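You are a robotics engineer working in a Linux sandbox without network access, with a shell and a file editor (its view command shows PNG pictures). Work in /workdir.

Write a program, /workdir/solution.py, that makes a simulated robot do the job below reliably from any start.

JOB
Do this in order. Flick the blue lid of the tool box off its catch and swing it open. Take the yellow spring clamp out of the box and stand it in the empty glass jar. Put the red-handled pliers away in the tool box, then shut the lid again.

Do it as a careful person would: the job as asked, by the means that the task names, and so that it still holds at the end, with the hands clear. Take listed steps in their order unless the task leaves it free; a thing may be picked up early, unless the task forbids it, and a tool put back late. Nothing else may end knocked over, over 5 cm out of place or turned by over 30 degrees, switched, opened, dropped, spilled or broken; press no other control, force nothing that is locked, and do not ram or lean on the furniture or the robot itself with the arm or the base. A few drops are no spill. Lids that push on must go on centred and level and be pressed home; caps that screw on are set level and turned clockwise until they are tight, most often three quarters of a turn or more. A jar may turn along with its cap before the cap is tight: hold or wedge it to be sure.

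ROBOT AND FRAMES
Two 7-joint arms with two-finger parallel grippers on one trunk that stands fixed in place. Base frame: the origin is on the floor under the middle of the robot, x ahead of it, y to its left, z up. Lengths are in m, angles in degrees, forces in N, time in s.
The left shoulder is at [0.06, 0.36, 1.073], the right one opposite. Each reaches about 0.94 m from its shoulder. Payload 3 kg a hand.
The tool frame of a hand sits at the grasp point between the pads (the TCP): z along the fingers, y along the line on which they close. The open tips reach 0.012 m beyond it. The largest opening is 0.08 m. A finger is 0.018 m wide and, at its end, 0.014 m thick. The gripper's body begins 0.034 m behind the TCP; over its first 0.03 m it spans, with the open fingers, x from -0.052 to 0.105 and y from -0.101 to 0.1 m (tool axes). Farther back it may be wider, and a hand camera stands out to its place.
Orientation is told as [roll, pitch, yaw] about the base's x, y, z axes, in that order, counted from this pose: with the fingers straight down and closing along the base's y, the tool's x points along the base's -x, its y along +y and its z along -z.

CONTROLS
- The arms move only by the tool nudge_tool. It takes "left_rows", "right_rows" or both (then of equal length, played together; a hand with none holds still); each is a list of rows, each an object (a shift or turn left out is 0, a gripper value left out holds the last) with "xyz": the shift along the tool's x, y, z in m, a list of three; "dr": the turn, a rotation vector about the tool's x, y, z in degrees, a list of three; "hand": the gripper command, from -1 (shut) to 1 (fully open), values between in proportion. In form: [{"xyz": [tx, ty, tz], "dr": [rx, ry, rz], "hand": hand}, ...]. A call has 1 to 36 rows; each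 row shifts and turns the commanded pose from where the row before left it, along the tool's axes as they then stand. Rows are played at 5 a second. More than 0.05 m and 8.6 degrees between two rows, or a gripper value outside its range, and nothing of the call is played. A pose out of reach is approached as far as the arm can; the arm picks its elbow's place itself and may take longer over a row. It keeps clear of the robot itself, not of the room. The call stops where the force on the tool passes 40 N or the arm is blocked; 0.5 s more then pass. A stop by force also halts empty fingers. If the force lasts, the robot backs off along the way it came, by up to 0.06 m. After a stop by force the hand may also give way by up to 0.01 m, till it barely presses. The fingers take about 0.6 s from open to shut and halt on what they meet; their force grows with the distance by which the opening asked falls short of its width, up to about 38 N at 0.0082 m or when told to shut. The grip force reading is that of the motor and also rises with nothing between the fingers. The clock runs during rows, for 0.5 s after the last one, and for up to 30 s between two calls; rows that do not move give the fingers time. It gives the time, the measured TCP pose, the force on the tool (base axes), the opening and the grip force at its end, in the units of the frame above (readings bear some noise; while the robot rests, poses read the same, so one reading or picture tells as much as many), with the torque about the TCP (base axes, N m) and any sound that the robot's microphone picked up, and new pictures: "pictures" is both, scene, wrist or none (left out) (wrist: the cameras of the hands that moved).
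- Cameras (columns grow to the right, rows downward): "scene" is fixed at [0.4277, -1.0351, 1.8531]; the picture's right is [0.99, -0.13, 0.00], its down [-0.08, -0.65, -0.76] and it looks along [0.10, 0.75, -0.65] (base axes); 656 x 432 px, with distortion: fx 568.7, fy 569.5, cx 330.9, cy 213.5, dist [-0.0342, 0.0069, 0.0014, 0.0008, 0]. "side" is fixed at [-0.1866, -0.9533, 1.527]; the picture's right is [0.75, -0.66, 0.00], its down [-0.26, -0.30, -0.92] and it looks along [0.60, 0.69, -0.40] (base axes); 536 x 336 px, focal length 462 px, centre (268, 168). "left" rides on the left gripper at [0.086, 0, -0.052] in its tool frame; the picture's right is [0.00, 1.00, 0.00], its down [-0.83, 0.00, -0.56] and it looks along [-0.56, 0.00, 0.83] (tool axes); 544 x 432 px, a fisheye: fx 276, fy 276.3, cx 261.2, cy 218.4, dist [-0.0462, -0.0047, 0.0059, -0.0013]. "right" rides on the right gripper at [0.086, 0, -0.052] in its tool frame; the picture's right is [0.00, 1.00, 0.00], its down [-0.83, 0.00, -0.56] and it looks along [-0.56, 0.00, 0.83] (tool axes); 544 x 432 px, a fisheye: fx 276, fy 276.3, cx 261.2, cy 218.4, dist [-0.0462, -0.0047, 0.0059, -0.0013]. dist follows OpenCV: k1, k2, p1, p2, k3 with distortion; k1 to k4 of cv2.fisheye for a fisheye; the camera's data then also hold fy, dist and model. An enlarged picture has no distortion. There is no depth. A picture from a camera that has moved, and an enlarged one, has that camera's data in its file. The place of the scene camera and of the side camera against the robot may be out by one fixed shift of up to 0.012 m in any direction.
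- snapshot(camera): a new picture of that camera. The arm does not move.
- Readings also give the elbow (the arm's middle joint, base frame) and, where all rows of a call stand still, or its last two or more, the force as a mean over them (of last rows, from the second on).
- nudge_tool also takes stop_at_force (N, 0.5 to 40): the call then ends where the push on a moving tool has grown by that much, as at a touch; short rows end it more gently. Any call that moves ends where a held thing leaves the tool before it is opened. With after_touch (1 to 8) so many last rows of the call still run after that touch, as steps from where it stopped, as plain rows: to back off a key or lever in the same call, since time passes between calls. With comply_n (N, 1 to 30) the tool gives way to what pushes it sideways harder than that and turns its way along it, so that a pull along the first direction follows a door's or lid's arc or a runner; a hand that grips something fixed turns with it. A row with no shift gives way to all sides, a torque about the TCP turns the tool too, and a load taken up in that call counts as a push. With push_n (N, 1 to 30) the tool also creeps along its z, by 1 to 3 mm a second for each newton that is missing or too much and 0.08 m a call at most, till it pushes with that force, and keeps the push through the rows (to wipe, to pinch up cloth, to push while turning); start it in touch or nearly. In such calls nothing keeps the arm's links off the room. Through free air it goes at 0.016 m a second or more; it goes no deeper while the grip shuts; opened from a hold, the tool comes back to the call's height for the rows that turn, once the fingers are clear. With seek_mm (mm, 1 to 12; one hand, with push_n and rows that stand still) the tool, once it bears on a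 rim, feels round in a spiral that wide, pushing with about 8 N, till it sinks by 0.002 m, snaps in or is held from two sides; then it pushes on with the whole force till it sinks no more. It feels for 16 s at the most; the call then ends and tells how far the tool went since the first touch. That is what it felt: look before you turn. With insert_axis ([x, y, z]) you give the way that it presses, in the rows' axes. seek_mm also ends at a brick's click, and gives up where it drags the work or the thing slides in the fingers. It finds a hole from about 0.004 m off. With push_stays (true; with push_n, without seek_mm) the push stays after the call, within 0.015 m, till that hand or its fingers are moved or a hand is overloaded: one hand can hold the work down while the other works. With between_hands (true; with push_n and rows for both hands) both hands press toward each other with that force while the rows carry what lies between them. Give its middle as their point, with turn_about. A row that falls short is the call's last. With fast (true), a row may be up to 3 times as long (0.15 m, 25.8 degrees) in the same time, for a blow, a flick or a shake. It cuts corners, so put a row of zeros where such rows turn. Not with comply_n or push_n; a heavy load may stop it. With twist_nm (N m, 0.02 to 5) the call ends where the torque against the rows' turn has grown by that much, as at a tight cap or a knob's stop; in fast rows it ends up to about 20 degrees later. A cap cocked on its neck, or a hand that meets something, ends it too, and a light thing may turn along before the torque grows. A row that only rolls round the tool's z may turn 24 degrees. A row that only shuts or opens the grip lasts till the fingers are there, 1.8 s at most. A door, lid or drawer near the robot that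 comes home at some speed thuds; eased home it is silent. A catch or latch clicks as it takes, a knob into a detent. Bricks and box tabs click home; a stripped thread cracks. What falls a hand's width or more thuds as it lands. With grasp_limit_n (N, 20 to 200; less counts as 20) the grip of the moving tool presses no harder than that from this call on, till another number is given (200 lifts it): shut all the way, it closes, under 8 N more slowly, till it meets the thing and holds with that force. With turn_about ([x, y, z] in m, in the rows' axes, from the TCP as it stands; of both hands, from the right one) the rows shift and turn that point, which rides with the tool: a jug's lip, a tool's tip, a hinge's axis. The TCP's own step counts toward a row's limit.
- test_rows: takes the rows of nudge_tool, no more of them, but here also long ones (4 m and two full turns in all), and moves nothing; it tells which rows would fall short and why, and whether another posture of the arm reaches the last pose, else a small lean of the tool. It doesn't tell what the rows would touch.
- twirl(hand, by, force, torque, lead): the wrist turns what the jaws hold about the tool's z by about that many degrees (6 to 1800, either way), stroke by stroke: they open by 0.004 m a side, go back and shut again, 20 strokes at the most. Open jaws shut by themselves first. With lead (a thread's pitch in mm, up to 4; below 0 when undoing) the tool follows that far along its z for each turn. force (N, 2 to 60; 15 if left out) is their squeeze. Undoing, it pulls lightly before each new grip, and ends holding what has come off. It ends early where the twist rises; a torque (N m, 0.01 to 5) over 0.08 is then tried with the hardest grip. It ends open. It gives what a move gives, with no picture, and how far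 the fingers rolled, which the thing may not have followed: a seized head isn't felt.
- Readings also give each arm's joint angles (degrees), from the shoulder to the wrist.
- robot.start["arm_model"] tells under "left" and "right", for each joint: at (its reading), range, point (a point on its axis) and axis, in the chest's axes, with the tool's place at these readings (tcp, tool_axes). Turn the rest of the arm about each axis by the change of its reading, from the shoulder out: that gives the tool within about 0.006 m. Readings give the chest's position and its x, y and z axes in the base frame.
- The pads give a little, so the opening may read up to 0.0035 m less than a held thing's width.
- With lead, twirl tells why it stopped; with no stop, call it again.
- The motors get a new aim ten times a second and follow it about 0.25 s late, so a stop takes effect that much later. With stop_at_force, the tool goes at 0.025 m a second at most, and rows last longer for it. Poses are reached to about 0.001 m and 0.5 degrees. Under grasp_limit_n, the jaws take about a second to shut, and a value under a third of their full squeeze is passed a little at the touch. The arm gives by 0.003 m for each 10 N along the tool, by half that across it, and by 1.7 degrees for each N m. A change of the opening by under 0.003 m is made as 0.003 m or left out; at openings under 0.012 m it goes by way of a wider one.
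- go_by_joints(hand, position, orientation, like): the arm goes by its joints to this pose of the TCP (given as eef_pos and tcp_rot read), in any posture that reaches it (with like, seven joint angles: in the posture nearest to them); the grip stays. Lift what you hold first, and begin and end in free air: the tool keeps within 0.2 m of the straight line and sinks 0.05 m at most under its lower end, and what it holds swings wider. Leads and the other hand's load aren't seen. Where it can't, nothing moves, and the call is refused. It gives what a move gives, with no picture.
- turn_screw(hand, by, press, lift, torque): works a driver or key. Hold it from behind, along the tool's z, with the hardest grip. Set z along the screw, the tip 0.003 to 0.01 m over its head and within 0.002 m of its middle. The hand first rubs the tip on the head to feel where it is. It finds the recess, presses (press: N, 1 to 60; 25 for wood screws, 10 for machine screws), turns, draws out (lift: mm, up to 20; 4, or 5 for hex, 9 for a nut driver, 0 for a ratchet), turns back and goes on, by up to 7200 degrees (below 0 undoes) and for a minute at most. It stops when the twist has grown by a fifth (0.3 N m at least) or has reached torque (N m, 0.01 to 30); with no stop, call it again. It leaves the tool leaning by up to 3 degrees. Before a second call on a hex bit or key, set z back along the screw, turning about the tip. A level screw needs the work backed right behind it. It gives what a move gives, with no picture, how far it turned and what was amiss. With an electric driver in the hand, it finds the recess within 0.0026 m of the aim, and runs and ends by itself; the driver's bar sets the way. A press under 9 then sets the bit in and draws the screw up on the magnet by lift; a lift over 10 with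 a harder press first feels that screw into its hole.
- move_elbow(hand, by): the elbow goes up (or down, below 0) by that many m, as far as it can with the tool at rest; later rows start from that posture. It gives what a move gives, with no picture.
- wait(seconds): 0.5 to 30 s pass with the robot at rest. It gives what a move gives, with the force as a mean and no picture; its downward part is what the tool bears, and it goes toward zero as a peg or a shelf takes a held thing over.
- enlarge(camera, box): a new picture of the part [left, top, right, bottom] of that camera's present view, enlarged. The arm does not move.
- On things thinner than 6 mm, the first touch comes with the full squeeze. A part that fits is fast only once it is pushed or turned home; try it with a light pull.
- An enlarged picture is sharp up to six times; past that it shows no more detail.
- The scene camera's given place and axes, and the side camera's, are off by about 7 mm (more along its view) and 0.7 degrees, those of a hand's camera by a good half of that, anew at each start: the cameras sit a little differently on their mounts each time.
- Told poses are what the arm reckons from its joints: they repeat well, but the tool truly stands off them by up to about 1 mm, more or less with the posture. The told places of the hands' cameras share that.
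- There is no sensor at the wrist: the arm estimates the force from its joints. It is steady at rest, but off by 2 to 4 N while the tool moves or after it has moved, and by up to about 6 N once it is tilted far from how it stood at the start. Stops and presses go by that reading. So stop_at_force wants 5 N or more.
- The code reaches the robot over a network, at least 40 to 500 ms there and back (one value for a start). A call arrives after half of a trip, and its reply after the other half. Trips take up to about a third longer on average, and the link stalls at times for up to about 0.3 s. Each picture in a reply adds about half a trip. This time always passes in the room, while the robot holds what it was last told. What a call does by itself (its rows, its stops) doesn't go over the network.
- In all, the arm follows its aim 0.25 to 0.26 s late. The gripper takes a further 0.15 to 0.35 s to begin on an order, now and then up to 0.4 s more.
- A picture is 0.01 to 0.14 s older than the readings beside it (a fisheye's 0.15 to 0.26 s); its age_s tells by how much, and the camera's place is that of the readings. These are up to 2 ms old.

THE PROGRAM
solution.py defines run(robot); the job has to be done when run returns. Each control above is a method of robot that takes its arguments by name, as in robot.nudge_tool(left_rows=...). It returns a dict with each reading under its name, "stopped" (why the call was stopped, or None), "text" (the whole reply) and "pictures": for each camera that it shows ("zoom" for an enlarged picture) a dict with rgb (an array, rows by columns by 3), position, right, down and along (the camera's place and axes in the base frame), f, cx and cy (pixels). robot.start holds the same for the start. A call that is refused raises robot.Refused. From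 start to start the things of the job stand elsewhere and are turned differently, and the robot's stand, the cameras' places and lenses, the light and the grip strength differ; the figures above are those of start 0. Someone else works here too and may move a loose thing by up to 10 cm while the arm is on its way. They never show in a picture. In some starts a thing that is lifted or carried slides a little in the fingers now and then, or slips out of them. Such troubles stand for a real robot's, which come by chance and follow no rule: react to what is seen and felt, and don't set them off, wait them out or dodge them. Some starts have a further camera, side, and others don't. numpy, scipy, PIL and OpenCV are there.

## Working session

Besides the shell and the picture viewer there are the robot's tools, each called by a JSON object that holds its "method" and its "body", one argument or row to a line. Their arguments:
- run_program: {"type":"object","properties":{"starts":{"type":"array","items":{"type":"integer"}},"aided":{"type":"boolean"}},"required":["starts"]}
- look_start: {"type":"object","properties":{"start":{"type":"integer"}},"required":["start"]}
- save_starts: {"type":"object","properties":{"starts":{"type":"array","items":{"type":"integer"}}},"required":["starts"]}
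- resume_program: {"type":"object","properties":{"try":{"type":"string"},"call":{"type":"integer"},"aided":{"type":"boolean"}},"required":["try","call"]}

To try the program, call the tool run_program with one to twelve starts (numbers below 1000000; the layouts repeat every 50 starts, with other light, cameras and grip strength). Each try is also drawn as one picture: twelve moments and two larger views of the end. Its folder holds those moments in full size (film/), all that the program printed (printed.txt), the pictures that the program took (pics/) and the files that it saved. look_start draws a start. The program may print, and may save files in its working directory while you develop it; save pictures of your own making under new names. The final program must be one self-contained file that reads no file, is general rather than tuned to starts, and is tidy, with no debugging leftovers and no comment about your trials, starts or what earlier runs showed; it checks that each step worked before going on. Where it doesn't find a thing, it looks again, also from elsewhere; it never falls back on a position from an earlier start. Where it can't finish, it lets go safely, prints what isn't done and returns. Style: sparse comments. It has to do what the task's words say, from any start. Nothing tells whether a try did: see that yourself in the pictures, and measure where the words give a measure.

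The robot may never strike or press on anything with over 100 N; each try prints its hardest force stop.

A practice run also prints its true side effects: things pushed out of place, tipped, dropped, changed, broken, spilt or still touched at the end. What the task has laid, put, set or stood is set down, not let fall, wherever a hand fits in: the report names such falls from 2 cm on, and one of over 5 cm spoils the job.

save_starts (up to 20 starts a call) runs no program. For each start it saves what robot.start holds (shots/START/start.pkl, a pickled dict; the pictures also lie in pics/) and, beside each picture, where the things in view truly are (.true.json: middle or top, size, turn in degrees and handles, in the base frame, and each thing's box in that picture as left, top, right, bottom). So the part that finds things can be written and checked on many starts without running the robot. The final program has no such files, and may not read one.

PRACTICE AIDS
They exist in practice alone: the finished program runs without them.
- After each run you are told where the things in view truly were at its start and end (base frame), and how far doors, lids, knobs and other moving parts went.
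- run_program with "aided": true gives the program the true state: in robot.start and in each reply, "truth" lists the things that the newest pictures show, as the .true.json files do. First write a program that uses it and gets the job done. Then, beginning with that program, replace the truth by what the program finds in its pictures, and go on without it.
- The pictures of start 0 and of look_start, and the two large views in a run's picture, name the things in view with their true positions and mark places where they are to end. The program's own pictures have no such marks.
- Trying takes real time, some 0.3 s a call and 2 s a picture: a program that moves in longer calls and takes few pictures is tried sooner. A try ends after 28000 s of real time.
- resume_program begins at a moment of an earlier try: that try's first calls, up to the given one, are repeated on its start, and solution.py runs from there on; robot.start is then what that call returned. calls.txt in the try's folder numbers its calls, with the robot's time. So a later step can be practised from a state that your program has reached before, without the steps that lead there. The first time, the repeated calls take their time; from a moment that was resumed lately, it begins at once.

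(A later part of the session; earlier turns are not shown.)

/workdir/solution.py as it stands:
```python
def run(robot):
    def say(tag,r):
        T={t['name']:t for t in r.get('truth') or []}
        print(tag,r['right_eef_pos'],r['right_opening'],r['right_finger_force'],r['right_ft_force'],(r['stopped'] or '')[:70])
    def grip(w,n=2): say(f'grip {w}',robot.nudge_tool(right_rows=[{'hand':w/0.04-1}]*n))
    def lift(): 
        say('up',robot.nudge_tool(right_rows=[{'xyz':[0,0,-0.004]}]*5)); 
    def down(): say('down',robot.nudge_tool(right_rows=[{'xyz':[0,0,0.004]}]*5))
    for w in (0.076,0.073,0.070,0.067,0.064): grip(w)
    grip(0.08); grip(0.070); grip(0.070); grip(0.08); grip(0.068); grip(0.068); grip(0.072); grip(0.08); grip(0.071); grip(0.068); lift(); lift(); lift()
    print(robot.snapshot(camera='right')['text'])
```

```bash
cd /workdir && cat src/50_plan.py
```

```text
# ---------------------------------------------------------------- keeping clear
# Blocks are x from, x to, y from, y to, z from, z to. The furniture is told from the box's place.

ROBOT = [[-0.2, 0.17, -0.5, 0.5, 0, 0.74], [-0.2, -0.07, -0.06, 0.06, 0, 2],
         [-0.01, 0.13, 0.29, 0.43, 0, 1.12], [-0.01, 0.13, -0.43, -0.29, 0, 1.12]]
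COUNTER = [[-0.2, 0.45, -1.3, 0.8, 0.6, TABLE_Z]]
FURNITURE = [[0.45, 1, -2, 2, 0, 2], [-2, 1, 0.8, 1, 0, 2], [0.285, 0.45, -0.7, 0.8, 1.26, 1.45],
             [-0.7, -0.075, 0.555, 0.8, 1.03, 1.6], [-0.44, -0.36, 0.52, 0.56, 1.2, 1.4],
             [0.155, 0.42, -0.085, 0.265, 0.82, 1.06], [0.1, 0.42, -0.63, -0.135, 0.82, 0.905],
             [0.08, 0.12, 0.43, 0.72, 0.82, 0.88], [0.2, 0.35, 0.38, 0.78, 0.82, 0.96],
             [0, 0.4, -1.2, -0.85, 0.82, 1.25]]
BOX_WALLS = [[-0.102, -0.094, -0.197, 0.197, TABLE_Z, BOX_RIM], [0.094, 0.11, -0.197, 0.197, TABLE_Z, BOX_RIM],
             [-0.102, 0.11, 0.189, 0.197, TABLE_Z, BOX_RIM], [-0.102, 0.11, -0.197, -0.189, TABLE_Z, BOX_RIM]]
LID = [[-0.22, 0, -0.198, 0.198, 0, 0.06], [-0.125, -0.085, -0.08, 0.08, 0.06, 0.09]]
JAR = [[-0.042, 0.042, -0.042, 0.042, TABLE_Z, JAR_RIM]]
CLAMP_IN_JAR = [[-0.04, 0.04, -0.04, 0.04, JAR_RIM, 1.0]]


@dataclass
class Way:
    """A row of tool poses that would do a step; cost says how little it is liked."""
    poses: list
    cost: float = 0.0
    note: object = None


class Planner:
    """Picks hands, postures and routes that keep the arms clear of the room and of each other."""

    def __init__(self, hands):
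        self.hands = hands
        self.things = {}
        self.random = np.random.default_rng(0)
        self.put("robot", ROBOT, (np.zeros(3), np.eye(3)))

    def put(self, name, blocks, pose):
        self.things[name] = (np.array(blocks, float).reshape(-1, 3, 2), pose)

    def distances(self, points, names):
        nearest = np.full(points.shape[:-1], 1.0, np.float32)
        for name in names:
            blocks, (origin, axes) = self.things[name]
            inside = ((points - origin) @ axes).astype(np.float32)
            for block in blocks.astype(np.float32):
                beyond = np.maximum(np.maximum(block[:, 0] - inside, inside - block[:, 1]), 0)
                nearest = np.minimum(nearest, np.sqrt(np.einsum("...i,...i", beyond, beyond)))
        return nearest

    def from_other_arm(self, hand, points):
        other = next(h for h in self.hands if h is not hand)
        position, axes = other.pose()
        parts = np.vstack([other.BODY, other.fingers(other.opening())])
        centres = np.vstack([other.arm.balls(other.joints())[0], position + parts[:, :3] @ axes.T])
        radii = np.concatenate([other.arm.radii, parts[:, 3]]) + 0.02
        return (cdist(points.reshape(-1, 3), centres) - radii).min(1).reshape(points.shape[:-1])

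    def clearance(self, hand, points, radii, skip):
        nearest = self.distances(points, set(self.things) - set(skip))
        if "other arm" not in skip:
            nearest = np.minimum(nearest, self.from_other_arm(hand, points))
        return (nearest - radii).min(-1)

    def arm_clearance(self, hand, q, skip=()):
        balls = hand.arm.balls(q.reshape(-1, 7))
        return self.clearance(hand, balls, hand.arm.radii + 0.008, skip).reshape(q.shape[:-1])

    def tool_clearance(self, hand, positions, axes, opening, touch=(), skip=()):
        """The fingers and their load may touch some things; others are skipped altogether."""
        result = np.inf
        for parts, left_out in ((hand.BODY, skip), (hand.fingers(opening), (*touch, *skip))):
            points = positions[..., None, :] + parts[:, :3] @ np.swapaxes(axes, -1, -2)
            result = np.minimum(result, self.clearance(hand, points, parts[:, 3], left_out))
        return result

    def choose(self, ways, hands, opening=None, touch=(), skip=()):
        """The best of the ways, with the hand and first posture for it; None if none can be done."""
        positions, axes = stacked([way.poses[:1] + fill_in(way.poses, 0.05, 15) for way in ways])
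        best = (np.inf, None)
        for hand in hands:
            room = self.tool_clearance(hand, positions, axes, hand.opening() if opening is None else opening,
                                       (*touch, "counter"), skip).min(1)
            cost = np.array([way.cost for way in ways]) + crowding(room)
            liked = np.argsort(cost)[:min(60, np.isfinite(cost).sum())]
            if not len(liked):
                continue
            arm, now = hand.arm, hand.joints()
            direct, kept = arm.track(*stacked([fill_in([hand.aim, ways[k].poses[0]], 0.05, 15) for k in liked]),
                                     np.tile(now, (len(liked), 1)))
            which = np.concatenate([liked[kept], np.resize(liked, 900)])
            seeds = np.vstack([direct[kept, -1], self.random.uniform(arm.low + 15, arm.high - 15, (900, 7))])
            detour = (np.arange(len(which)) >= kept.sum()) * (3.0 if hand.held else 1.5) + hand.parked
            first, there = arm.solve(positions[which, 0], axes[which, 0], seeds, 30)
            if not there.any():
                continue
            which, first, detour = which[there], first[there], detour[there]
            q, kept = arm.track(positions[which], axes[which], first)
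            total = (cost[which] + detour + 0.006 * np.abs(first - now).max(1) + np.where(kept, 0, np.inf)
                     + arm.strain(q.reshape(-1, 7)).reshape(len(q), -1).max(1)
                     + 2 * crowding(self.arm_clearance(hand, q, skip).min(1)))
            if total.min() < best[0]:
                best = (total.min(), (ways[which[total.argmin()]], hand, first[total.argmin()]))
        return best[1]

    def route_clearance(self, hand, q):
        positions, axes, _ = hand.arm.forward(q.reshape(-1, 7))
        tool = self.tool_clearance(hand, positions, axes, hand.opening()).reshape(q.shape[:-1])
        return np.minimum(tool, self.arm_clearance(hand, q)), positions.reshape(*q.shape[:-1], 3)

    def travel(self, hand, pose, goal):
        """Brings the hand to the pose, with its arm in about the goal posture."""
        now = hand.joints()
        ends, _ = self.route_clearance(hand, np.array([now, goal]))
        q, kept = hand.arm.track(*stacked([fill_in([hand.aim, pose], 0.02, 7)]), now[None])
        if kept[0] and np.abs(q[0, -1] - goal).max() < 15:
            if self.route_clearance(hand, q[0])[0].min() > min(0.015, ends.min() - 0.004):
                return hand.move(pose, step=0.025 if hand.held else 0.04)
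        share = np.linspace(0, 1, 41)
        needed = np.minimum(0.03, np.minimum(ends[0] + 0.2 * share, ends[1] + 0.2 * (1 - share)) - 0.004)
        for vias, spread in ((1, 15), (1, 40), (2, 30), (2, 55), (3, 45), (3, 70)):
            nodes = np.tile(np.linspace(now, goal, vias + 2), (250, 1, 1))
            nodes[1:, 1:-1] += self.random.normal(0, spread, (249, vias, 7)) * self.random.random((249, 1, 1))
            nodes[:, 1:-1] = np.clip(nodes[:, 1:-1], hand.arm.low + 5, hand.arm.high - 5)
            weights = np.clip(1 - np.abs(share[:, None] * (vias + 1) - np.arange(vias + 2)), 0, 1)
            room, positions = self.route_clearance(hand, weights @ nodes)
            length = np.linalg.norm(np.diff(positions, axis=1), axis=2).sum(1)
            cost = length + 0.003 * np.abs(np.diff(nodes, axis=1)).max(2).sum(1) + 0.1 * crowding(room[:, 3:-3].min(1))
            cost = np.where((room > needed).all(1), cost, np.inf)
            if np.isfinite(cost.min()):
                stops = [start + (end - start) * part for start, end in itertools.pairwise(nodes[cost.argmin()])
                         for part in np.linspace(0, 1, int(np.abs(end - start).max() / 40) + 2)[1:]]
                for stop in stops[:-1]:
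                    hand.go_by_joints(stop)
                return hand.go_by_joints(goal, pose)
        raise Trouble(f"no clear route for the {hand.side} arm")


def stacked(rows):
    """Rows of poses as arrays of one length."""
    longest = max(map(len, rows))
    rows = [row + row[-1:] * (longest - len(row)) for row in rows]
    return np.array([[pose[0] for pose in row] for row in rows]), np.array([[pose[1] for pose in row] for row in rows])


def crowding(clearance):
    return np.where(clearance > 0, 0.03 / (np.abs(clearance) + 0.004), np.inf)
```

```bash
cd /workdir && cat src/60_job.py; cat dev/hooks.py dev/build.sh
```

```text
# ---------------------------------------------------------------- the job

FACING = np.array([[0.0, 0.0, 1.0], [0.0, -1.0, 0.0], [1.0, 0.0, 0.0]])
FLIPPED = np.diag([1.0, -1.0, -1.0])
AJAR = 1.2
LID_ROOM = -0.014
LID_LEANS = (0.15, 0.3, 0.45, 0.6)
AT_LID = {"touch": ("box",), "skip": ("lid",)}


def backed(pose, distance):
    return shifted(pose, -distance * pose[1][:, 2])


def hand_pose(thing, seat):
    """The hand's pose that brings a thing, seated so in it, to the pose given."""
    axes = thing[1] @ seat[1].T
    return thing[0] - axes @ seat[0], axes


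def spots_on(where, xs, ys):
    return place(where, lattice(np.arange(*xs, 0.004), np.arange(*ys, 0.004), [0]))[:, :2]


class Job:
    def __init__(self, robot):
        self.robot = robot
        readings = dict(robot.start)
        self.hands = [Hand(robot, readings, side) for side in HANDS]
        self.planner = Planner(self.hands)
        self.room = self.box = self.home = self.jar = self.pliers = None
        self.lid = 0.0

    # -- moving about

    def choose(self, ways, hands, **options):
        chosen = self.planner.choose(ways, hands, **options)
        if chosen is None:
            raise OutOfReach("no arm can get there without touching something")
        return chosen

    def best_hand(self, ways, skip=(), **options):
        return self.choose(ways, self.hands, skip=(*skip, "other arm"), **options)[1]

    def reach(self, ways, hand=None, **options):
        """Brings a hand to the start of the best of the ways, with the other arm out of the way."""
        hand = hand or self.best_hand(ways, **options)
        for other in self.hands:
            if other is not hand:
                self.park(other)
        way, _, posture = self.choose(ways, [hand], **options)
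        hand.parked = False
        self.planner.travel(hand, way.poses[0], posture)
        return hand, way

    def park(self, hand):
        if hand.parked:
            return
        side = 1 if hand.side == "left" else -1
        ways = [Way([(spot, rot("z", yaw) @ FINGERS_DOWN)], -8 * np.linalg.norm(spot[:2] - self.box[:2]))
                for spot in lattice([0.3, 0.36, 0.42], side * np.array([0.2, 0.3, 0.4]), [1.17, 1.27])
                for yaw in (-45, 0, 45)]
        way, _, posture = self.choose(ways, [hand])
        self.planner.travel(hand, way.poses[0], posture)
        hand.parked = True

    # -- looking

    def note_room(self, where):
        self.room = np.array(where)
        for name, blocks in (("counter", COUNTER), ("furniture", FURNITURE)):
            self.planner.put(name, blocks, pose_at(where, np.zeros(3), np.eye(3)))

    def note_box(self, where, lid):
        self.box, self.lid = np.array(where), lid
        self.planner.put("box", BOX_WALLS, pose_at(where, np.zeros(3), np.eye(3)))
        self.planner.put("lid", LID, pose_at(where, HINGE, rot("y", lid)))

    def note_jar(self, spot, blocks=JAR):
        self.jar = spot
        self.planner.put("jar", blocks, pose_at([*spot, self.room[2]], np.zeros(3), np.eye(3)))

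    def free_spots(self, near=None):
        """Where a loose thing may stand on the counter."""
        spots = spots_on(self.room, (-0.19, 0.1), (-0.72, 0.76))
        spots = spots[(np.abs(local(self.box, np.pad(spots, ((0, 0), (0, 1))))[:, :2]) > [0.11, 0.205]).any(1)]
        return spots if near is None else spots[np.linalg.norm(spots - near[:2], axis=1) < 0.2]

    def see_box(self, hand, edges, lid):
        view = hand.look()
        for reach in (0.028, 0.11):
            where, angle, agree = fit_box(view, self.box, lid, edges, reach)
            if agree > 0.35:
                self.note_box(where, angle)
                return view
        raise Trouble("the tool box does not look as it should")

    def see_jar(self, view, near=None):
        spots = self.free_spots(near)
        spots = spots[self.planner.distances(np.pad(spots, ((0, 0), (0, 1)), constant_values=0.85), ("box", "furniture")) > 0.038]
        spot, match = find_jar(view, spots, 0.004)
        return spot if match > 0.05 else None

    def see_tool(self, view, tool, floor, near=None):
        spots = spots_on(self.box, (-0.09, 0.09), (-0.19, 0.19)) if floor == BOX_FLOOR else self.free_spots(near)
        where, match = find_lying(view, tool, floor, spots)
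        return where if match > 0.55 else None

    def see_held(self, hand):
        seat, match = find_held(hand.look(), hand.held, hand.pose(), hand.seat)
        if match < 0.35 or not hand.grips_something():
            raise Trouble(f"the {hand.held.name} slipped in the fingers")
        hand.seat = seat

    def search_counter(self, name, see, stations):
        """Looks down on the counter from one station after another."""
        for y in stations:
            ways = [Way([pose_at(self.room, [x, y, 1.14], rot("z", yaw) @ rot("y", -lean) @ FINGERS_DOWN)],
                        abs(yaw) / 60 + lean / 30) for x in (-0.12, -0.06) for yaw in span(90, 45) for lean in (0, 20, 40)]
            try:
                hand, _ = self.reach(ways, next((h for h in self.hands if h.held), None))
            except OutOfReach:
                continue
            found = see(hand.look())
            if found is not None:
                return found
        raise Trouble(f"the {name} cannot be found")

    def look_into_box(self, hand=None):
        ways = [Way([pose_at(self.box, [-0.005, 0, z], rot("y", -lean) @ FINGERS_DOWN)], lean / 20 + 10 * abs(z - 1.06))
                for z in (1.04, 1.06, 1.09) for lean in (0, 15)]
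        hand, _ = self.reach(ways, hand)
        return self.see_box(hand, FROM_ABOVE, WIDE_OPEN)

    def survey(self):
        views = [hand.view(self.robot.start["pictures"][hand.side]) for hand in self.hands]
        where, match = find_shut_box(views)
        if match < 0.3:
            raise Trouble("the tool box is not in sight")
        self.note_room(where)
        self.note_box(where, 0.0)
        right, left = views
        spot = self.see_jar(right)
        if spot is not None:
            self.note_jar(spot)
        self.pliers = self.see_tool(left, PLIERS, TABLE_Z)

    # -- the lid

    def tab_pose(self, angle, lean, where=None):
        """The pose that pinches the tab by its ends with the lid at this angle."""
        axes = rot("y", lean * angle) @ FACING
        return pose_at(self.box if where is None else where, on_lid(TAB, angle) - axes @ [-0.0055, 0, 0.008], axes)

    def facing(self, x, z):
        return pose_at(self.box, [x, 0, z], FACING)

    def flick_poses(self):
        return [self.facing(-0.135, 0.885), self.facing(-0.114, 0.885), self.facing(-0.112, 0.975)]

    def swing_poses(self, start, end, lean, low_place, high_place):
        """The tab's arc; the box is slid from one place to the other while the lid is low."""
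        angles = np.linspace(start, end, int(abs(end - start) / 3) + 2)
        return [self.tab_pose(a, lean, low_place + (high_place - low_place) * np.clip((a - 3) / 9, 0, 1)) for a in angles]

    def roomy_place(self):
        """Where the box has to stand for its lid to open without meeting what is behind it."""
        pull = min(0.0, LID_ROOM - local(self.room, [*self.box[:2], 0])[0])
        return np.append(place(self.box, [pull, 0, 0])[:2], self.box[2])

    def opening_poses(self, lean):
        return self.swing_poses(max(self.lid, AJAR), 104, lean, self.box, self.roomy_place())

    def over_lid_pose(self, lean):
        return shifted(self.tab_pose(WIDE_OPEN, lean), rot("z", self.box[2]) @ [-0.05, 0, 0.025])

    def face_box(self, hand=None):
        """Looks at the catch from in front, if it can be from a posture that will do for flick and swing."""
        front = self.facing(-0.19, 0.965)
        ways = [Way([front, *self.flick_poses(), *self.opening_poses(lean)], 2 * abs(lean - 0.45)) for lean in LID_LEANS]
        hand, _ = self.reach(ways + [Way([front, *self.flick_poses()], 8.0)], hand, opening=0, **AT_LID)
        if hand.opening() > 0.01:
            hand.grip(0.0)
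        self.see_box(hand, FROM_FRONT, 1.0)
        return hand

    def flick(self, hand, stroke):
        before, under, above = self.flick_poses()
        hand.move(before, step=0.02)
        hand.move(under, step=0.005)
        rise = under[1].T @ (above[0] - under[0])
        count = round(np.linalg.norm(rise) / stroke)
        hand.aim = above
        hand.play([{"xyz": (rise / count).tolist()}] * count, fast=True)
        hand.follow([self.facing(-0.1145, 0.958), self.facing(-0.116, 0.93)], step=0.005, stop_at_force=15)
        hand.move(backed(hand.aim, 0.03), self.facing(-0.19, 0.965))
        self.see_box(hand, FROM_FRONT, 1.0)

    def pinch_tab(self, hand, pose):
        hand.move(backed(pose, 0.025))
        hand.follow([pose], step=0.005)
        if not 0.066 < hand.grip(0.0) < 0.074:
            raise Trouble("the fingers missed the lid's tab")

    def swing(self, hand, poses):
        self.pinch_tab(hand, poses[0])
        stopped = hand.follow(poses[1:], step=0.02)
        if stopped:
            raise Trouble(f"swinging the lid, the arm {stopped}")

    def open_lid(self):
        hand = self.face_box()
        if self.home is None:
            self.note_room(self.box)
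            self.home = self.box
        for stroke in (0.045, 0.09, 0.09):
            if self.lid < AJAR:
                self.flick(hand, stroke)
        if self.lid < AJAR:
            raise Trouble("the lid stays on its catch")
        ways = [Way([backed(self.tab_pose(self.lid, lean), 0.04), *self.opening_poses(lean), self.over_lid_pose(lean)],
                    2 * abs(lean - 0.45), lean) for lean in LID_LEANS]
        hand, way = self.reach(ways, opening=FULL_OPENING, **AT_LID)
        hand.grip(FULL_OPENING)
        self.see_box(hand, FROM_FRONT, self.lid)
        self.swing(hand, self.opening_poses(way.note))
        self.note_box(self.roomy_place(), WIDE_OPEN)
        hand.grip(FULL_OPENING)
        hand.move(self.over_lid_pose(way.note))
        self.see_box(hand, OVER_OPEN_LID, WIDE_OPEN)

    def closing_poses(self, lean):
        back = self.box + np.append(np.clip(self.home[:2] - self.box[:2], -0.03, 0.03), 0)
        return self.swing_poses(self.lid, 3, lean, back, self.box), back

    def shut_lid(self):
        ways = [Way([self.over_lid_pose(lean), *self.closing_poses(lean)[0]], 2 * abs(lean - 0.45), lean) for lean in LID_LEANS]
        hand, way = self.reach(ways, opening=FULL_OPENING, **AT_LID)
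        hand.grip(FULL_OPENING)
        self.see_box(hand, OVER_OPEN_LID, WIDE_OPEN)
        lean = way.note
        poses, back = self.closing_poses(lean)
        self.swing(hand, poses)
        self.note_box(back, 3.0)
        for angle in (2, 1, 0, -1, -2):
            if hand.follow([self.tab_pose(angle, lean)], step=0.002):
                break
        hand.follow([self.tab_pose(0, lean)], step=0.002)
        hand.grip(FULL_OPENING)
        hand.move(backed(self.tab_pose(0, lean), 0.04))
        self.see_box(hand, FROM_FRONT, 1.0)
        if self.lid > AJAR:
            raise Trouble("the lid has not latched")

    # -- taking and leaving things

    def grasp_ways(self, tool, where, floor):
        sides, skews = ((0,), (0,)) if tool is CLAMP else ((0, 180), (0, -12, 12, -25, 25))
        ways = []
        for side, skew, lean, more in itertools.product(sides, skews, (0, 5, -5, 10, -10, 20, -20, 32, -32, 45, -45), (0, 15)):
            flat = rot("z", where[2] + skew)
            axes, raised = (flat @ rot("y", a) @ rot("z", side) @ FLIPPED for a in (lean, lean + np.copysign(more, lean)))
            lowest = 0.012 * np.cos(np.radians(lean)) + 0.009 * abs(np.sin(np.radians(lean)))
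            grasp = np.array([*where[:2], floor + max(lowest + 0.002, tool.thickness / 2 + 0.0045)]), axes
            seat = axes.T @ UP * (floor + tool.thickness / 2 - grasp[0][2]), axes.T @ flat
            ways.append(Way([backed((grasp[0], raised), 0.14), shifted(grasp, 0.05 * UP), grasp],
                            (abs(lean) + abs(skew) + more / 3) / 6, seat))
        return ways

    def hover(self, tool, where, floor, hand):
        """Comes down over the tool, following it if it has been moved; gives the hand and its way."""
        for _ in range(4):
            chosen, way = self.reach(self.grasp_ways(tool, where, floor), hand, opening=FULL_OPENING)
            if chosen.opening() < FULL_OPENING - 0.002:
                chosen.grip(FULL_OPENING)
            for stage in (0, 1):
                chosen.move(way.poses[stage])
                seen = self.see_tool(chosen.look(), tool, floor, where)
                if seen is None:
                    chosen.move(way.poses[0])
                    raise Trouble(f"the {tool.name} went out of sight")
                before, where = where, seen
                if tool is PLIERS:
                    self.pliers = where
                if np.linalg.norm(where[:2] - before[:2]) > 0.008 or abs(wrap(where[2] - before[2])) > 5:
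                    chosen.move(way.poses[0])
                    break
                way.poses = [pose_at(where, local(before, p), rot("z", -before[2]) @ axes) for p, axes in way.poses]
            else:
                return chosen, way
        raise Trouble(f"the {tool.name} would not stay put")

    def take(self, tool, where, floor, hand=None):
        hand, way = self.hover(tool, where, floor, hand)
        top, low, grasp = way.poses
        # The clamp's handles flare: the fingers come down where it is narrower and slide back.
        landing = shifted(grasp, grasp[1] @ way.note[1][:, 0] * (0.007 if tool is CLAMP else 0.0))
        hand.move(shifted(landing, 0.028 * UP), step=0.015)
        if hand.follow([landing], step=0.005, stop_at_force=12):
            hand.move(low, top)
            raise Trouble(f"the fingers landed on the {tool.name}")
        hand.follow([grasp], step=0.003)
        hand.grip(0.068 if tool is CLAMP else 0.0)
        if not hand.grips_something():
            hand.grip(FULL_OPENING)
            hand.move(low, top)
            raise Trouble(f"the fingers missed the {tool.name}")
        hand.held, hand.seat = tool, way.note
        hand.move(low, step=0.01)
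        hand.move(top, step=0.02)
        self.see_held(hand)
        return hand

    def lay_down(self, hand, way):
        top, down = way.poses
        hand.move(shifted(down, 0.02 * UP), step=0.015)
        hand.follow([shifted(down, -0.003 * UP)], step=0.004, stop_at_force=8)
        hand.grip(min(hand.opening() + 0.016, FULL_OPENING))
        hand.held = None
        hand.move(shifted(down, 0.03 * UP), step=0.01)
        hand.move(top)

    def lay_on_counter(self, hand):
        """Lays what the hand holds on a free part of the counter; gives its place."""
        ways = []
        for x, y, yaw in lattice([-0.08, -0.04], [-0.42, -0.36, 0.36, 0.42], np.arange(0, 360, 30)):
            where = np.array([*place(self.room, [x, y, 0])[:2], self.room[2] + yaw])
            others = [self.jar] + [self.pliers] * (hand.held is not PLIERS)
            near = [other for other in others if other is not None and np.linalg.norm(other[:2] - where[:2]) < 0.2]
            down = hand_pose(pose_at(where, (TABLE_Z + hand.held.thickness / 2) * UP, np.eye(3)), hand.seat)
            ways.append(Way([shifted(down, 0.1 * UP), down], 20 * len(near) + 10 * np.linalg.norm(down[0] - hand.aim[0]), where))
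        _, way = self.reach(ways, hand)
        self.lay_down(hand, way)
        return way.note

    # -- the clamp

    def over_jar(self, seat, heading, tip_z):
        axes = rot("z", heading) @ STANDING
        return hand_pose((np.array([*self.jar, tip_z]) - axes @ CLAMP_TIP, axes), seat)

    def jar_ways(self, seat):
        ways = []
        for heading, side in itertools.product(self.room[2] + span(120, 15), (-1, 1)):
            watch = pose_at([*self.jar, heading], [-0.02, 0.075 * side, 1.1], rot("y", -25) @ FINGERS_DOWN)
            down = [self.over_jar(seat, heading, z) for z in (JAR_RIM + 0.02, JAR_FLOOR + 0.005)]
            ways.append(Way([watch, *down, shifted(down[1], rot("z", heading) @ [-0.05, 0, 0])], 0, heading))
        return ways

    def find_jar_again(self):
        self.note_jar(self.search_counter("jar", self.see_jar, (-0.38, -0.52, -0.26, 0.38)))

    def take_clamp(self):
        if self.jar is None:
            self.find_jar_again()
        hand = self.best_hand(self.jar_ways((np.zeros(3), rot("y", -30) @ FLIPPED)), skip=("jar",))
        where = self.see_tool(self.look_into_box(hand), CLAMP, BOX_FLOOR)
        if where is not None:
            self.take(CLAMP, where, BOX_FLOOR, hand)
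            self.reach([Way([pose_at(self.box, [-0.02, 0, 1.1], rot("y", -25) @ FINGERS_DOWN)])], hand)
        else:
            where = self.search_counter("clamp", lambda view: self.see_tool(view, CLAMP, TABLE_Z), (-0.36, -0.5, 0.36))
            self.take(CLAMP, where, TABLE_Z, hand)
        return hand

    def move_clamp(self):
        hand = next((h for h in self.hands if h.held), None) or self.take_clamp()
        for _ in range(5):
            _, way = self.reach(self.jar_ways(hand.seat), hand, skip=("jar",))
            before, spot = self.jar, self.see_jar(hand.look(), self.jar)
            if spot is None:
                self.find_jar_again()
                continue
            self.note_jar(spot)
            if np.linalg.norm(spot - before) < 0.02:
                break
        else:
            raise Trouble("the jar would not stay put")
        heading = way.note
        for _ in range(2):
            hand.move(self.over_jar(hand.seat, heading, JAR_RIM + 0.02), step=0.02, turn=5)
            self.see_held(hand)
        hand.move(self.over_jar(hand.seat, heading, JAR_RIM + 0.015))
        hand.follow([self.over_jar(hand.seat, heading, JAR_RIM - 0.03)], step=0.005, stop_at_force=10)
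        self.see_jar(hand.look(), self.jar)
        hand.follow([self.over_jar(hand.seat, heading, JAR_FLOOR)], step=0.005, stop_at_force=12)
        hand.grip(FULL_OPENING)
        hand.held = None
        away = shifted(hand.aim, rot("z", heading) @ [-0.05, 0, 0])
        hand.move(away, step=0.01)
        self.note_jar(self.jar, JAR + CLAMP_IN_JAR)
        match = standing_match(hand.look(), self.jar)
        hand.move(shifted(away, 0.12 * UP))
        if match < 0.1:
            raise Trouble("the clamp does not stand in the jar")

    # -- the pliers

    def rake(self, where):
        """Draws the pliers aside, from where the hand can't take them toward free room."""
        free = place(self.room, [-0.07, 0.38 * np.sign(local(self.room, [*where[:2], 0])[1]), 0])
        away = np.sign(local(where, free)[1])
        ways = []
        for lean, skew, (x, y) in itertools.product((15, 22, 30, 34), span(20, 10), ((0.032, 0.036), (0.05, 0.031))):
            axes = rot("z", skew) @ rot("x", -away * lean) @ rot("z", 90 * away) @ FLIPPED
            start, end = (pose_at(where, [x, away * side, TABLE_Z + 0.018], axes) for side in (-y, 0.05))
            ways.append(Way([shifted(start, 0.15 * UP), start, end, shifted(end, 0.15 * UP)], abs(skew) / 20))
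        hand, way = self.reach(ways, opening=0.04)
        hand.grip(0.04)
        hand.move(shifted(way.poses[1], 0.03 * UP))
        if not hand.follow([way.poses[1]], step=0.005, stop_at_force=10):
            hand.follow([way.poses[2]], step=0.008)
        hand.move(shifted(hand.aim, 0.15 * UP))

    def take_pliers(self):
        for _ in range(3):
            if self.pliers is None:
                self.pliers = self.search_counter("pliers", lambda view: self.see_tool(view, PLIERS, TABLE_Z),
                                                  (0.36, 0.48, 0.26, 0.0, -0.36))
            try:
                return self.take(PLIERS, self.pliers, TABLE_Z)
            except OutOfReach:
                self.rake(self.pliers)
            finally:
                self.pliers = None
        raise Trouble("the pliers lie where no hand fits")

    def stowing_ways(self, seat):
        """The hand fits the box only when turned well across it."""
        ways = []
        for turn, half, x in itertools.product((-50, -42, -34, 34, 42, 50), (0, 180), span(0.028, 0.004)):
            down = hand_pose(pose_at(self.box, [x, 0, BOX_FLOOR + PLIERS.thickness / 2], rot("z", turn + half)), seat)
            ways.append(Way([shifted(down, 0.19 * UP), down]))
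        return ways

    def stow_pliers(self):
        for _ in range(3):
            hand = next((h for h in self.hands if h.held), None) or self.take_pliers()
            try:
                self.reach(self.stowing_ways(hand.seat), hand)
                self.see_box(hand, FROM_ABOVE, WIDE_OPEN)
                self.see_held(hand)
                _, way = self.reach(self.stowing_ways(hand.seat), hand)
                break
            except OutOfReach:
                self.pliers = self.lay_on_counter(hand)
        else:
            raise Trouble("the pliers cannot be brought into the box")
        self.lay_down(hand, way)
        if self.see_tool(hand.look(), PLIERS, BOX_FLOOR) is None:
            raise Trouble("the pliers are not in the box")


def run(robot):
    job = Job(robot)
    job.survey()
    job.open_lid()
    job.move_clamp()
    job.stow_pliers()
    job.shut_lid()
    for hand in job.hands:
        job.park(hand)


# ================= DEV HOOKS
import pickle, time, traceback
np.set_printoptions(precision=4, suppress=True, linewidth=220)
_log = []
_out = print
_tracefile = open("trace.txt", "w")
def print(*a):
    _out(" ".join(map(str, a)).replace("np.float64", "").replace("np.float32", "").replace("array", ""), file=_tracefile, flush=True)
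_state = {"n": 0, "last": None, "robot": None}
_NAMES = ("tool box", "tool box lid", "preserving jar", "pliers", "spring clamp")
def _truth(r):
    return {t["name"]: t for t in r.get("truth") or [] if t["name"] in _NAMES and "centre" in t}
_seen = {}
def _brief(T):
    out = []
    for k, v in T.items():
        line = f"{k.split()[-1]}: {v['centre']} " + " ".join(f"{a[:4]}={v[a]}" for a in ("yaw", "tilt", "now", "foot_top_z") if a in v)
        if _seen.get(k) != line: out.append(line)
        _seen[k] = line
    return "; ".join(out)
class _Spy:
    def __init__(s, robot):
        s._r = robot; s.start = robot.start; s.Refused = robot.Refused; s.calls = 0
    def __getattr__(s, name):
        f = getattr(s._r, name)
        def g(**k):
            r = f(**k); s.calls += 1
            h = k.get("hand") or k.get("camera") or ("left" if "left_rows" in k else "right")
            _state["last"] = r
            if name in ("snapshot", "enlarge"):
                print(f"[{s.calls}] look {h}", _brief(_truth(r)))
            else:
                extra = [l for l in r["text"].split("\n") if not l.startswith(("left", "right", "chest", "clock"))]
                print(f"[{s.calls}] {name[:5]} {h} t={r['clock']}", r[h + "_eef_pos"], r[h + "_tcp_rot"], "F", r[h + "_ft_force"], "op", r[h + "_opening"], r[h + "_finger_force"], "q", [round(x) for x in r[h + "_joint angles"]], *extra)
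            return r
        return g
def _wrap_finder(name):
    f = globals()[name]
    def g(view, *a):
        out = f(view, *a)
        if not isinstance(view, list) and hasattr(view, "tag"):
            _log.append((name, view.tag, [x.name if isinstance(x, Tool) else x for x in a], out))
        print("   >", name, getattr(view, "tag", ""), [x.name for x in a if isinstance(x, Tool)], out if name != "find_held" else (out[0][0], Rotation.from_matrix(out[0][1] @ FLIPPED).as_euler("YZX", degrees=True), out[1]))
        return out
    globals()[name] = g
for _n in ("find_shut_box", "fit_box", "find_jar", "find_lying", "find_held"):
    _wrap_finder(_n)
_look = Hand.look
def _look2(self):
    v = _look(self); _state["n"] += 1; v.tag = _state["n"]
    r = _state["last"]; p = dict(r["pictures"][self.side]); p["rgb"] = cv2.imencode(".png", p["rgb"])[1]
    _log.append(("view", v.tag, dict(picture=p, mount=self.mount, pose=self.pose(), opening=self.opening(), truth=_truth(r), side=self.side)))
    return v
Hand.look = _look2
def _trace(cls, name):
    f = getattr(cls, name)
    def g(self, *a, **k):
        t = time.process_time()
        if cls is Job: print("==", name)
        out = f(self, *a, **k)
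        if name == "choose": print("   plan", len(a[0]), [h.side for h in a[1]], None if out is None else (out[1].side, out[2].round(), out[0].note if not isinstance(out[0].note, tuple) else ""), round(time.process_time() - t, 1), "s")
        return out
    setattr(cls, name, g)
_trace(Planner, "choose")
for _n in dir(Job):
    if _n in ("open_lid", "flick", "pinch_tab", "shut_lid", "take_clamp", "move_clamp", "stow_pliers", "rake", "hover", "search_counter", "recover", "stage", "press_home", "survey"):
        _trace(Job, _n)
_run = run
def run(robot):
    try:
        _run(_Spy(robot))
    except Exception:
        _out(traceback.format_exc().strip().split("\n")[-1]); print(traceback.format_exc())
    finally:
        pickle.dump(_log, open("log.pkl", "wb"))
#!/bin/bash
cd /workdir
cat src/[0-8]*.py > solution.py
if [ "$1" != final ]; then cat dev/hooks.py >> solution.py; [ -n "$1" ] && cat "$1" >> solution.py; fi
python -c "import ast;ast.parse(open('solution.py').read())" && wc -l solution.py
```

```bash
cd /workdir && cat dev/fake.py dev/fakeall.sh dev/logs.py dev/calib.py dev/env.py dev/tr.sh; ls runs; dev/tr.sh 022_start0 1 200 | cut -c1-260
```

```text
exec(open('/workdir/dev/env.py').read())
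import traceback
def truth(s):
    d={}
    for f in glob.glob(f'/workdir/shots/{s}/pics/*.true.json'):
        for t in json.load(open(f))['things']: d[t['name']]=t
    return d
class Fake:
    class Refused(Exception): pass
    def __init__(s,n,verbose):
        s.start=start(n); T=truth(n); s.v=verbose
        s.arm={h:Arm(s.start,h) for h in HANDS}; s.q={h:np.array(s.start[h+'_joint angles']) for h in HANDS}
        s.aim={h:(np.array(s.start[h+'_eef_pos']),rot('xyz',s.start[h+'_tcp_rot'])@FINGERS_DOWN) for h in HANDS}
        s.op={h:0.08 for h in HANDS}; s.calls=0; s.jcalls=0; s.rows=0
        ax=T['tool box lid']['axis']; yaw=np.degrees(np.arctan2(-ax[0],ax[1])); c=place([*T['tool box lid']['pivot'][:2],yaw],[-0.106,0,0])
        s.box=np.array([*c[:2],yaw]); s.lid=0; s.jar=np.array(T['preserving jar']['centre'][:2])
        p=T['pliers']; s.pl=np.array([*place([*p['centre'][:2],p['yaw']],[-0.016,0.007,0])[:2],p['yaw']]); s.step=''; s.trace=[]
    def reply(s):
        r={'stopped':None,'text':'','pictures':s.start['pictures']}
        for h in HANDS:
            p,R,_=s.arm[h].forward(s.q[h]); r[h+'_eef_pos']=p[0]; r[h+'_tcp_rot']=Rotation.from_matrix(R[0]@FINGERS_DOWN).as_euler('xyz',degrees=True)
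            r[h+'_joint angles']=s.q[h]; r[h+'_opening']=s.op[h]; r[h+'_ft_force']=[0,0,0]; r[h+'_finger_force']=38
        return r
    def snapshot(s,camera): return s.reply()
    def nudge_tool(s,**k):
        h='left' if 'left_rows' in k else 'right'; s.calls+=1
        assert 1<=len(k[h+'_rows'])<=36
        for row in k[h+'_rows']:
            p,R=s.aim[h]; d=np.array(row.get('xyz',[0,0,0.])); w=np.array(row.get('dr',[0,0,0.])); s.rows+=1
            m=3 if k.get('fast') else 1
            assert np.linalg.norm(d)<=0.05*m and np.linalg.norm(w)<=8.6*m
            s.aim[h]=(p+R@d,R@rotvec(w))
            q,ok=s.arm[h].solve(*s.aim[h],s.q[h],10); s.q[h]=q[0]; s.trace.append((h,q[0]))
            if not ok[0]: print('   SHORT',s.step,h,s.aim[h][0],q[0].round())
            if 'hand' in row:
                s.op[h]=(row['hand']+1)*0.04
                if s.op[h]<0.01:
                    l=local(s.box,s.aim[h][0])
                    if abs(l[1])<0.01 and (l[0]>-0.125) and l[2]>0.94: s.op[h]=0.07
                    elif l[2]<0.85: s.op[h]=0.05
        if k.get('fast'): s.lid=2.4
        return s.reply()
    def go_by_joints(s,hand,position,orientation,like):
        s.calls+=1; s.jcalls+=1
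        s.aim[hand]=(np.array(position),rot('xyz',orientation)@FINGERS_DOWN)
        q,ok=s.arm[hand].solve(*s.aim[hand],np.array(like),20); assert ok[0]; s.q[hand]=q[0]; s.trace.append((hand,q[0]))
        return s.reply()
R=None
find_mount=lambda p,o:(np.zeros(6),1)
find_shut_box=lambda v:(R.box+[0.005,0.005,1],1)
def fit_box(view,where,angle,edges,reach):
    if edges is OVER_OPEN_LID or edges is FROM_ABOVE: return where,105,1
    return R.box,(0 if R.step=='shut_lid' else R.lid),1
find_jar=lambda v,t,s:(R.jar,1)
def find_lying(view,tool,floor,spots):
    if tool is CLAMP: return np.array([*place(R.box,[0.016,0,0])[:2],R.box[2]+180]),1
    return R.pl,1
def find_held(view,tool,pose,guess):
    if tool is CLAMP: return (np.array([0,0,0.008]),rot('y',-DROOP)@FLIPPED),1
    return guess,1
DROOP=33
_rake=Job.rake
def rake(self,where,*a):
    _rake(self,where,*a); away=np.sign(local(where,place(self.room,[-0.07,0.38,0]))[1])
    R.pl=np.array([*place(where,[0,away*0.08,0])[:2],where[2]]); R.notes.append('rake')
Job.rake=rake
_lay=Job.lay_on_counter
def lay(self,hand):
    R.pl=_lay(self,hand); R.notes.append('stage'); return R.pl
Job.lay_on_counter=lay
standing_match=lambda v,j:1
_hover=Job.hover
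def hover(self,tool,*a):
    h,w=_hover(self,tool,*a); R.notes.append(f'({tool.name[0]} lean {np.degrees(np.arccos(-w.poses[2][1][2,2])):.0f} cost {w.cost:.1f})'); return h,w
Job.hover=hover
_ch=Planner.choose
def ch(self,ways,hands,*a,**k):
    out=_ch(self,ways,hands,*a,**k)
    if R.v: print('  plan',R.step,len(ways),[h.side for h in hands],None if out is None else (out[1].side,out[2].round(),out[0].note if not isinstance(out[0].note,tuple) else '',out[0].poses[-1][0]))
    if out and len(hands)==2: R.notes.append(out[1].side[0])
    return out
Planner.choose=ch
def go(n,verbose=False):
    global R
    R=Fake(n,verbose); R.notes=[]; t=time.time()
    try:
        job=Job(R)
        for name in ('survey','open_lid','move_clamp','stow_pliers','shut_lid'):
            R.step=name; j=R.jcalls; getattr(job,name)(); R.notes.append(f'{name[:5]}:{R.jcalls-j}')
        for h in job.hands: job.park(h)
        res='ok'
    except Trouble as e:
        res=f'FAIL {R.step} {e}'
        if verbose: traceback.print_exc()
    print(n,res,'calls',R.calls,'rows',R.rows,' '.join(R.notes),round(time.time()-t),'s',flush=True)
if __name__=='__main__':
    a=[int(x) for x in sys.argv[1:] if x!='v']
    for n in a: go(n,'v' in sys.argv)
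export OMP_NUM_THREADS=1 OPENBLAS_NUM_THREADS=1; cd /workdir
python dev/fake.py $(seq 1 2 49) > /tmp/a.txt 2>&1 &  python dev/fake.py $(seq 0 2 49) > /tmp/b.txt 2>&1; wait; cat /tmp/a.txt /tmp/b.txt | cut -c1-220
exec(open('/workdir/dev/env.py').read())
def load_log(run):
    d=glob.glob(f'/workdir/runs/{run}*')[0] if not run.startswith('/') else run
    L=pickle.load(open(d+'/log.pkl','rb')); V={}; C=[]
    for e in L:
        if e[0]=='view':
            i=e[2]; p=dict(i['picture']); p['rgb']=cv2.imdecode(p['rgb'],1)
            v=View(p,i['mount']); v.mask_gripper(i['pose'],i['opening']); v.pose=i['pose']; v.truth=i['truth']; v.opening=i['opening']; v.picture=p; v.mount=i['mount']; v.side=i['side']; V[e[1]]=v
        else: C.append(e)
    return V,C
def true_box(T):
    l=T['tool box lid']; ax=l['axis']; yaw=np.degrees(np.arctan2(-ax[0],ax[1])); c=place([*l['pivot'][:2],yaw],[-0.106,0,0])
    return np.array([*c[:2],yaw]),l['now']
exec(open('/workdir/dev/logs.py').read())
def views(runs):
    out=[]
    for run in runs:
        V,C=load_log(run); seen=set()
        for name,tag,a,o in C:
            if name=='fit_box' and tag not in seen:
                seen.add(tag)
                kind='above' if len(a[2][0]) else ('front' if a[1]<30 else 'over')
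                out.append((run,tag,kind,V[tag],a))
    return out
def residual(v,E):
    uv=v.project(E); at=uv[:,0]; n=edge_normals(uv); img=v.contrast(*BLUE)
    off=span(9,0.25); prof=sample(img,at[:,None]+off[:,None]*n[:,None]); ans=prof[:,10:]-prof[:,:-10]; off=off[5:-5]
    b=ans.argmax(1); scale=((uv[:,2]-at)*n).sum(1)
    ok=v.shows(at)&(ans.max(1)>0.12)
    return (np.median(off[b][ok]/scale[ok]) if ok.sum()>len(ok)/3 else np.nan), np.median(ans.max(1))
import pickle,json,glob,sys,time
for f in sorted(glob.glob('/workdir/src/[0-8]*.py')): exec(compile(open(f).read(),f,'exec'))
np.set_printoptions(precision=4,suppress=True,linewidth=200)
def loadpic(path):
    p=json.load(open(path.replace('.png','.json'))); p['rgb']=cv2.imread(path)[...,::-1].copy(); return p
def start(s): return pickle.load(open(f'/workdir/shots/{s}/start.pkl','rb'))
def mounts(s):
    st=start(s); return {h:find_mount(st['pictures'][h],st[h+'_opening'])[0] for h in HANDS}
def rect(v,o,ex,ey,ru,rv,res,gain=1,step=0.01):
    us=np.arange(ru[0],ru[1],res*np.sign(ru[1]-ru[0])); vs=np.arange(rv[0],rv[1],res*np.sign(rv[1]-rv[0]))
    g=np.array(o)+us[None,:,None]*np.array(ex)+vs[:,None,None]*np.array(ey)
    uv=v.project(g).astype(np.float32)
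    im=cv2.remap(v.rgb,uv[...,0],uv[...,1],cv2.INTER_CUBIC)
    im=np.clip(255*(im[...,::-1]/255.*gain)**0.7,0,255).astype(np.uint8).copy()
    U=[(i,a) for a in np.arange(-1,1.5,step) for i in [np.abs(us-a).argmin()] if abs(us[i]-a)<res]
    V=[(i,a) for a in np.arange(-1,1.5,step) for i in [np.abs(vs-a).argmin()] if abs(vs[i]-a)<res]
    for i,a in U:
        cv2.putText(im,'%d'%round(a*1000),(int(i)-10,12),0,0.33,(0,255,255))
        for j,b in V: im[j,i]=(0,255,255)
    for j,b in V: cv2.putText(im,'%d'%round(b*1000),(1,int(j)+4),0,0.33,(0,255,255))
    return im
def stack(ims,cols=1):
    h=max(i.shape[0] for i in ims); w=max(i.shape[1] for i in ims)
    if cols==1: return np.vstack([np.pad(i,((0,0),(0,w-i.shape[1]),(0,0))) for i in ims])
    ims=[np.pad(i,((0,h-i.shape[0]),(0,w-i.shape[1]),(0,0))) for i in ims]
    ims+=[np.zeros_like(ims[0])]*(-len(ims)%cols)
    return np.vstack([np.hstack(ims[i:i+cols]) for i in range(0,len(ims),cols)])
def tool_pose(view):
    """tool pose from the told camera place"""
    R=view.axes.T@CAMERA_AXES
    u,_,v=np.linalg.svd(R); R=u@v
    return view.position-R@CAMERA_PLACE,R
_m={}
def wview(path,s,opening=0.08):
    h='left' if 'left' in path else 'right'
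    if s not in _m: _m[s]=mounts(s)
    p=loadpic(path); pose=tool_pose(View(p)); v=View(p,_m[s][h]); v.mask_gripper(pose,opening); v.pose=pose; return v
def draw(v,pts=None,scale=2,gain=1.0,mask=False,col=(0,255,0),im=None):
    if im is None:
        im=np.clip(255*(v.rgb[...,::-1]/255.*gain)**0.7,0,255).astype(np.uint8)
        if mask: im=(im*(0.5+0.5*v.open[...,None])).astype(np.uint8)
        im=cv2.resize(im,None,fx=scale,fy=scale,interpolation=cv2.INTER_CUBIC)
    if pts is not None:
        for u in v.project(np.reshape(pts,(-1,3))):
            if np.abs(u).max()<2000: cv2.circle(im,tuple(((u+0.5)*scale-0.5).round().astype(int).tolist()),1,col,-1)
    return im
#!/bin/bash
# tr.sh run from to
grep -v '^  File\|^    [a-z_~^]\|^Traceback' /workdir/runs/$1/trace.txt | awk -v a="${2:-0}" -v b="${3:-9999}" '{ if (match($0,/^\[[0-9]+\]/)) n=substr($0,2,RLENGTH-2)+0; if (n>=a && n<=b) print }' | sed -e 's/; the commanded pose is now the measured one//; s/  */ /g; s/ (the readings are from after the stop)//' | cut -c1-${W:-260}
004_start0
005_start0
006_start0
007_start0
008_start0
009_start0
010_start0
011_start0
011_start2
011_start7
012_start0
013_start0
014_start0
015_start0
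016_start0
017_start0
018_start0
019_start0
020_start0
021_start0
022_start0
023_start2
023_start22
023_start27
023_start3
023_start43
023_start45
024_start0
025_start27grep: /workdir/runs/022_start0/trace.txt: No such file or directory
```

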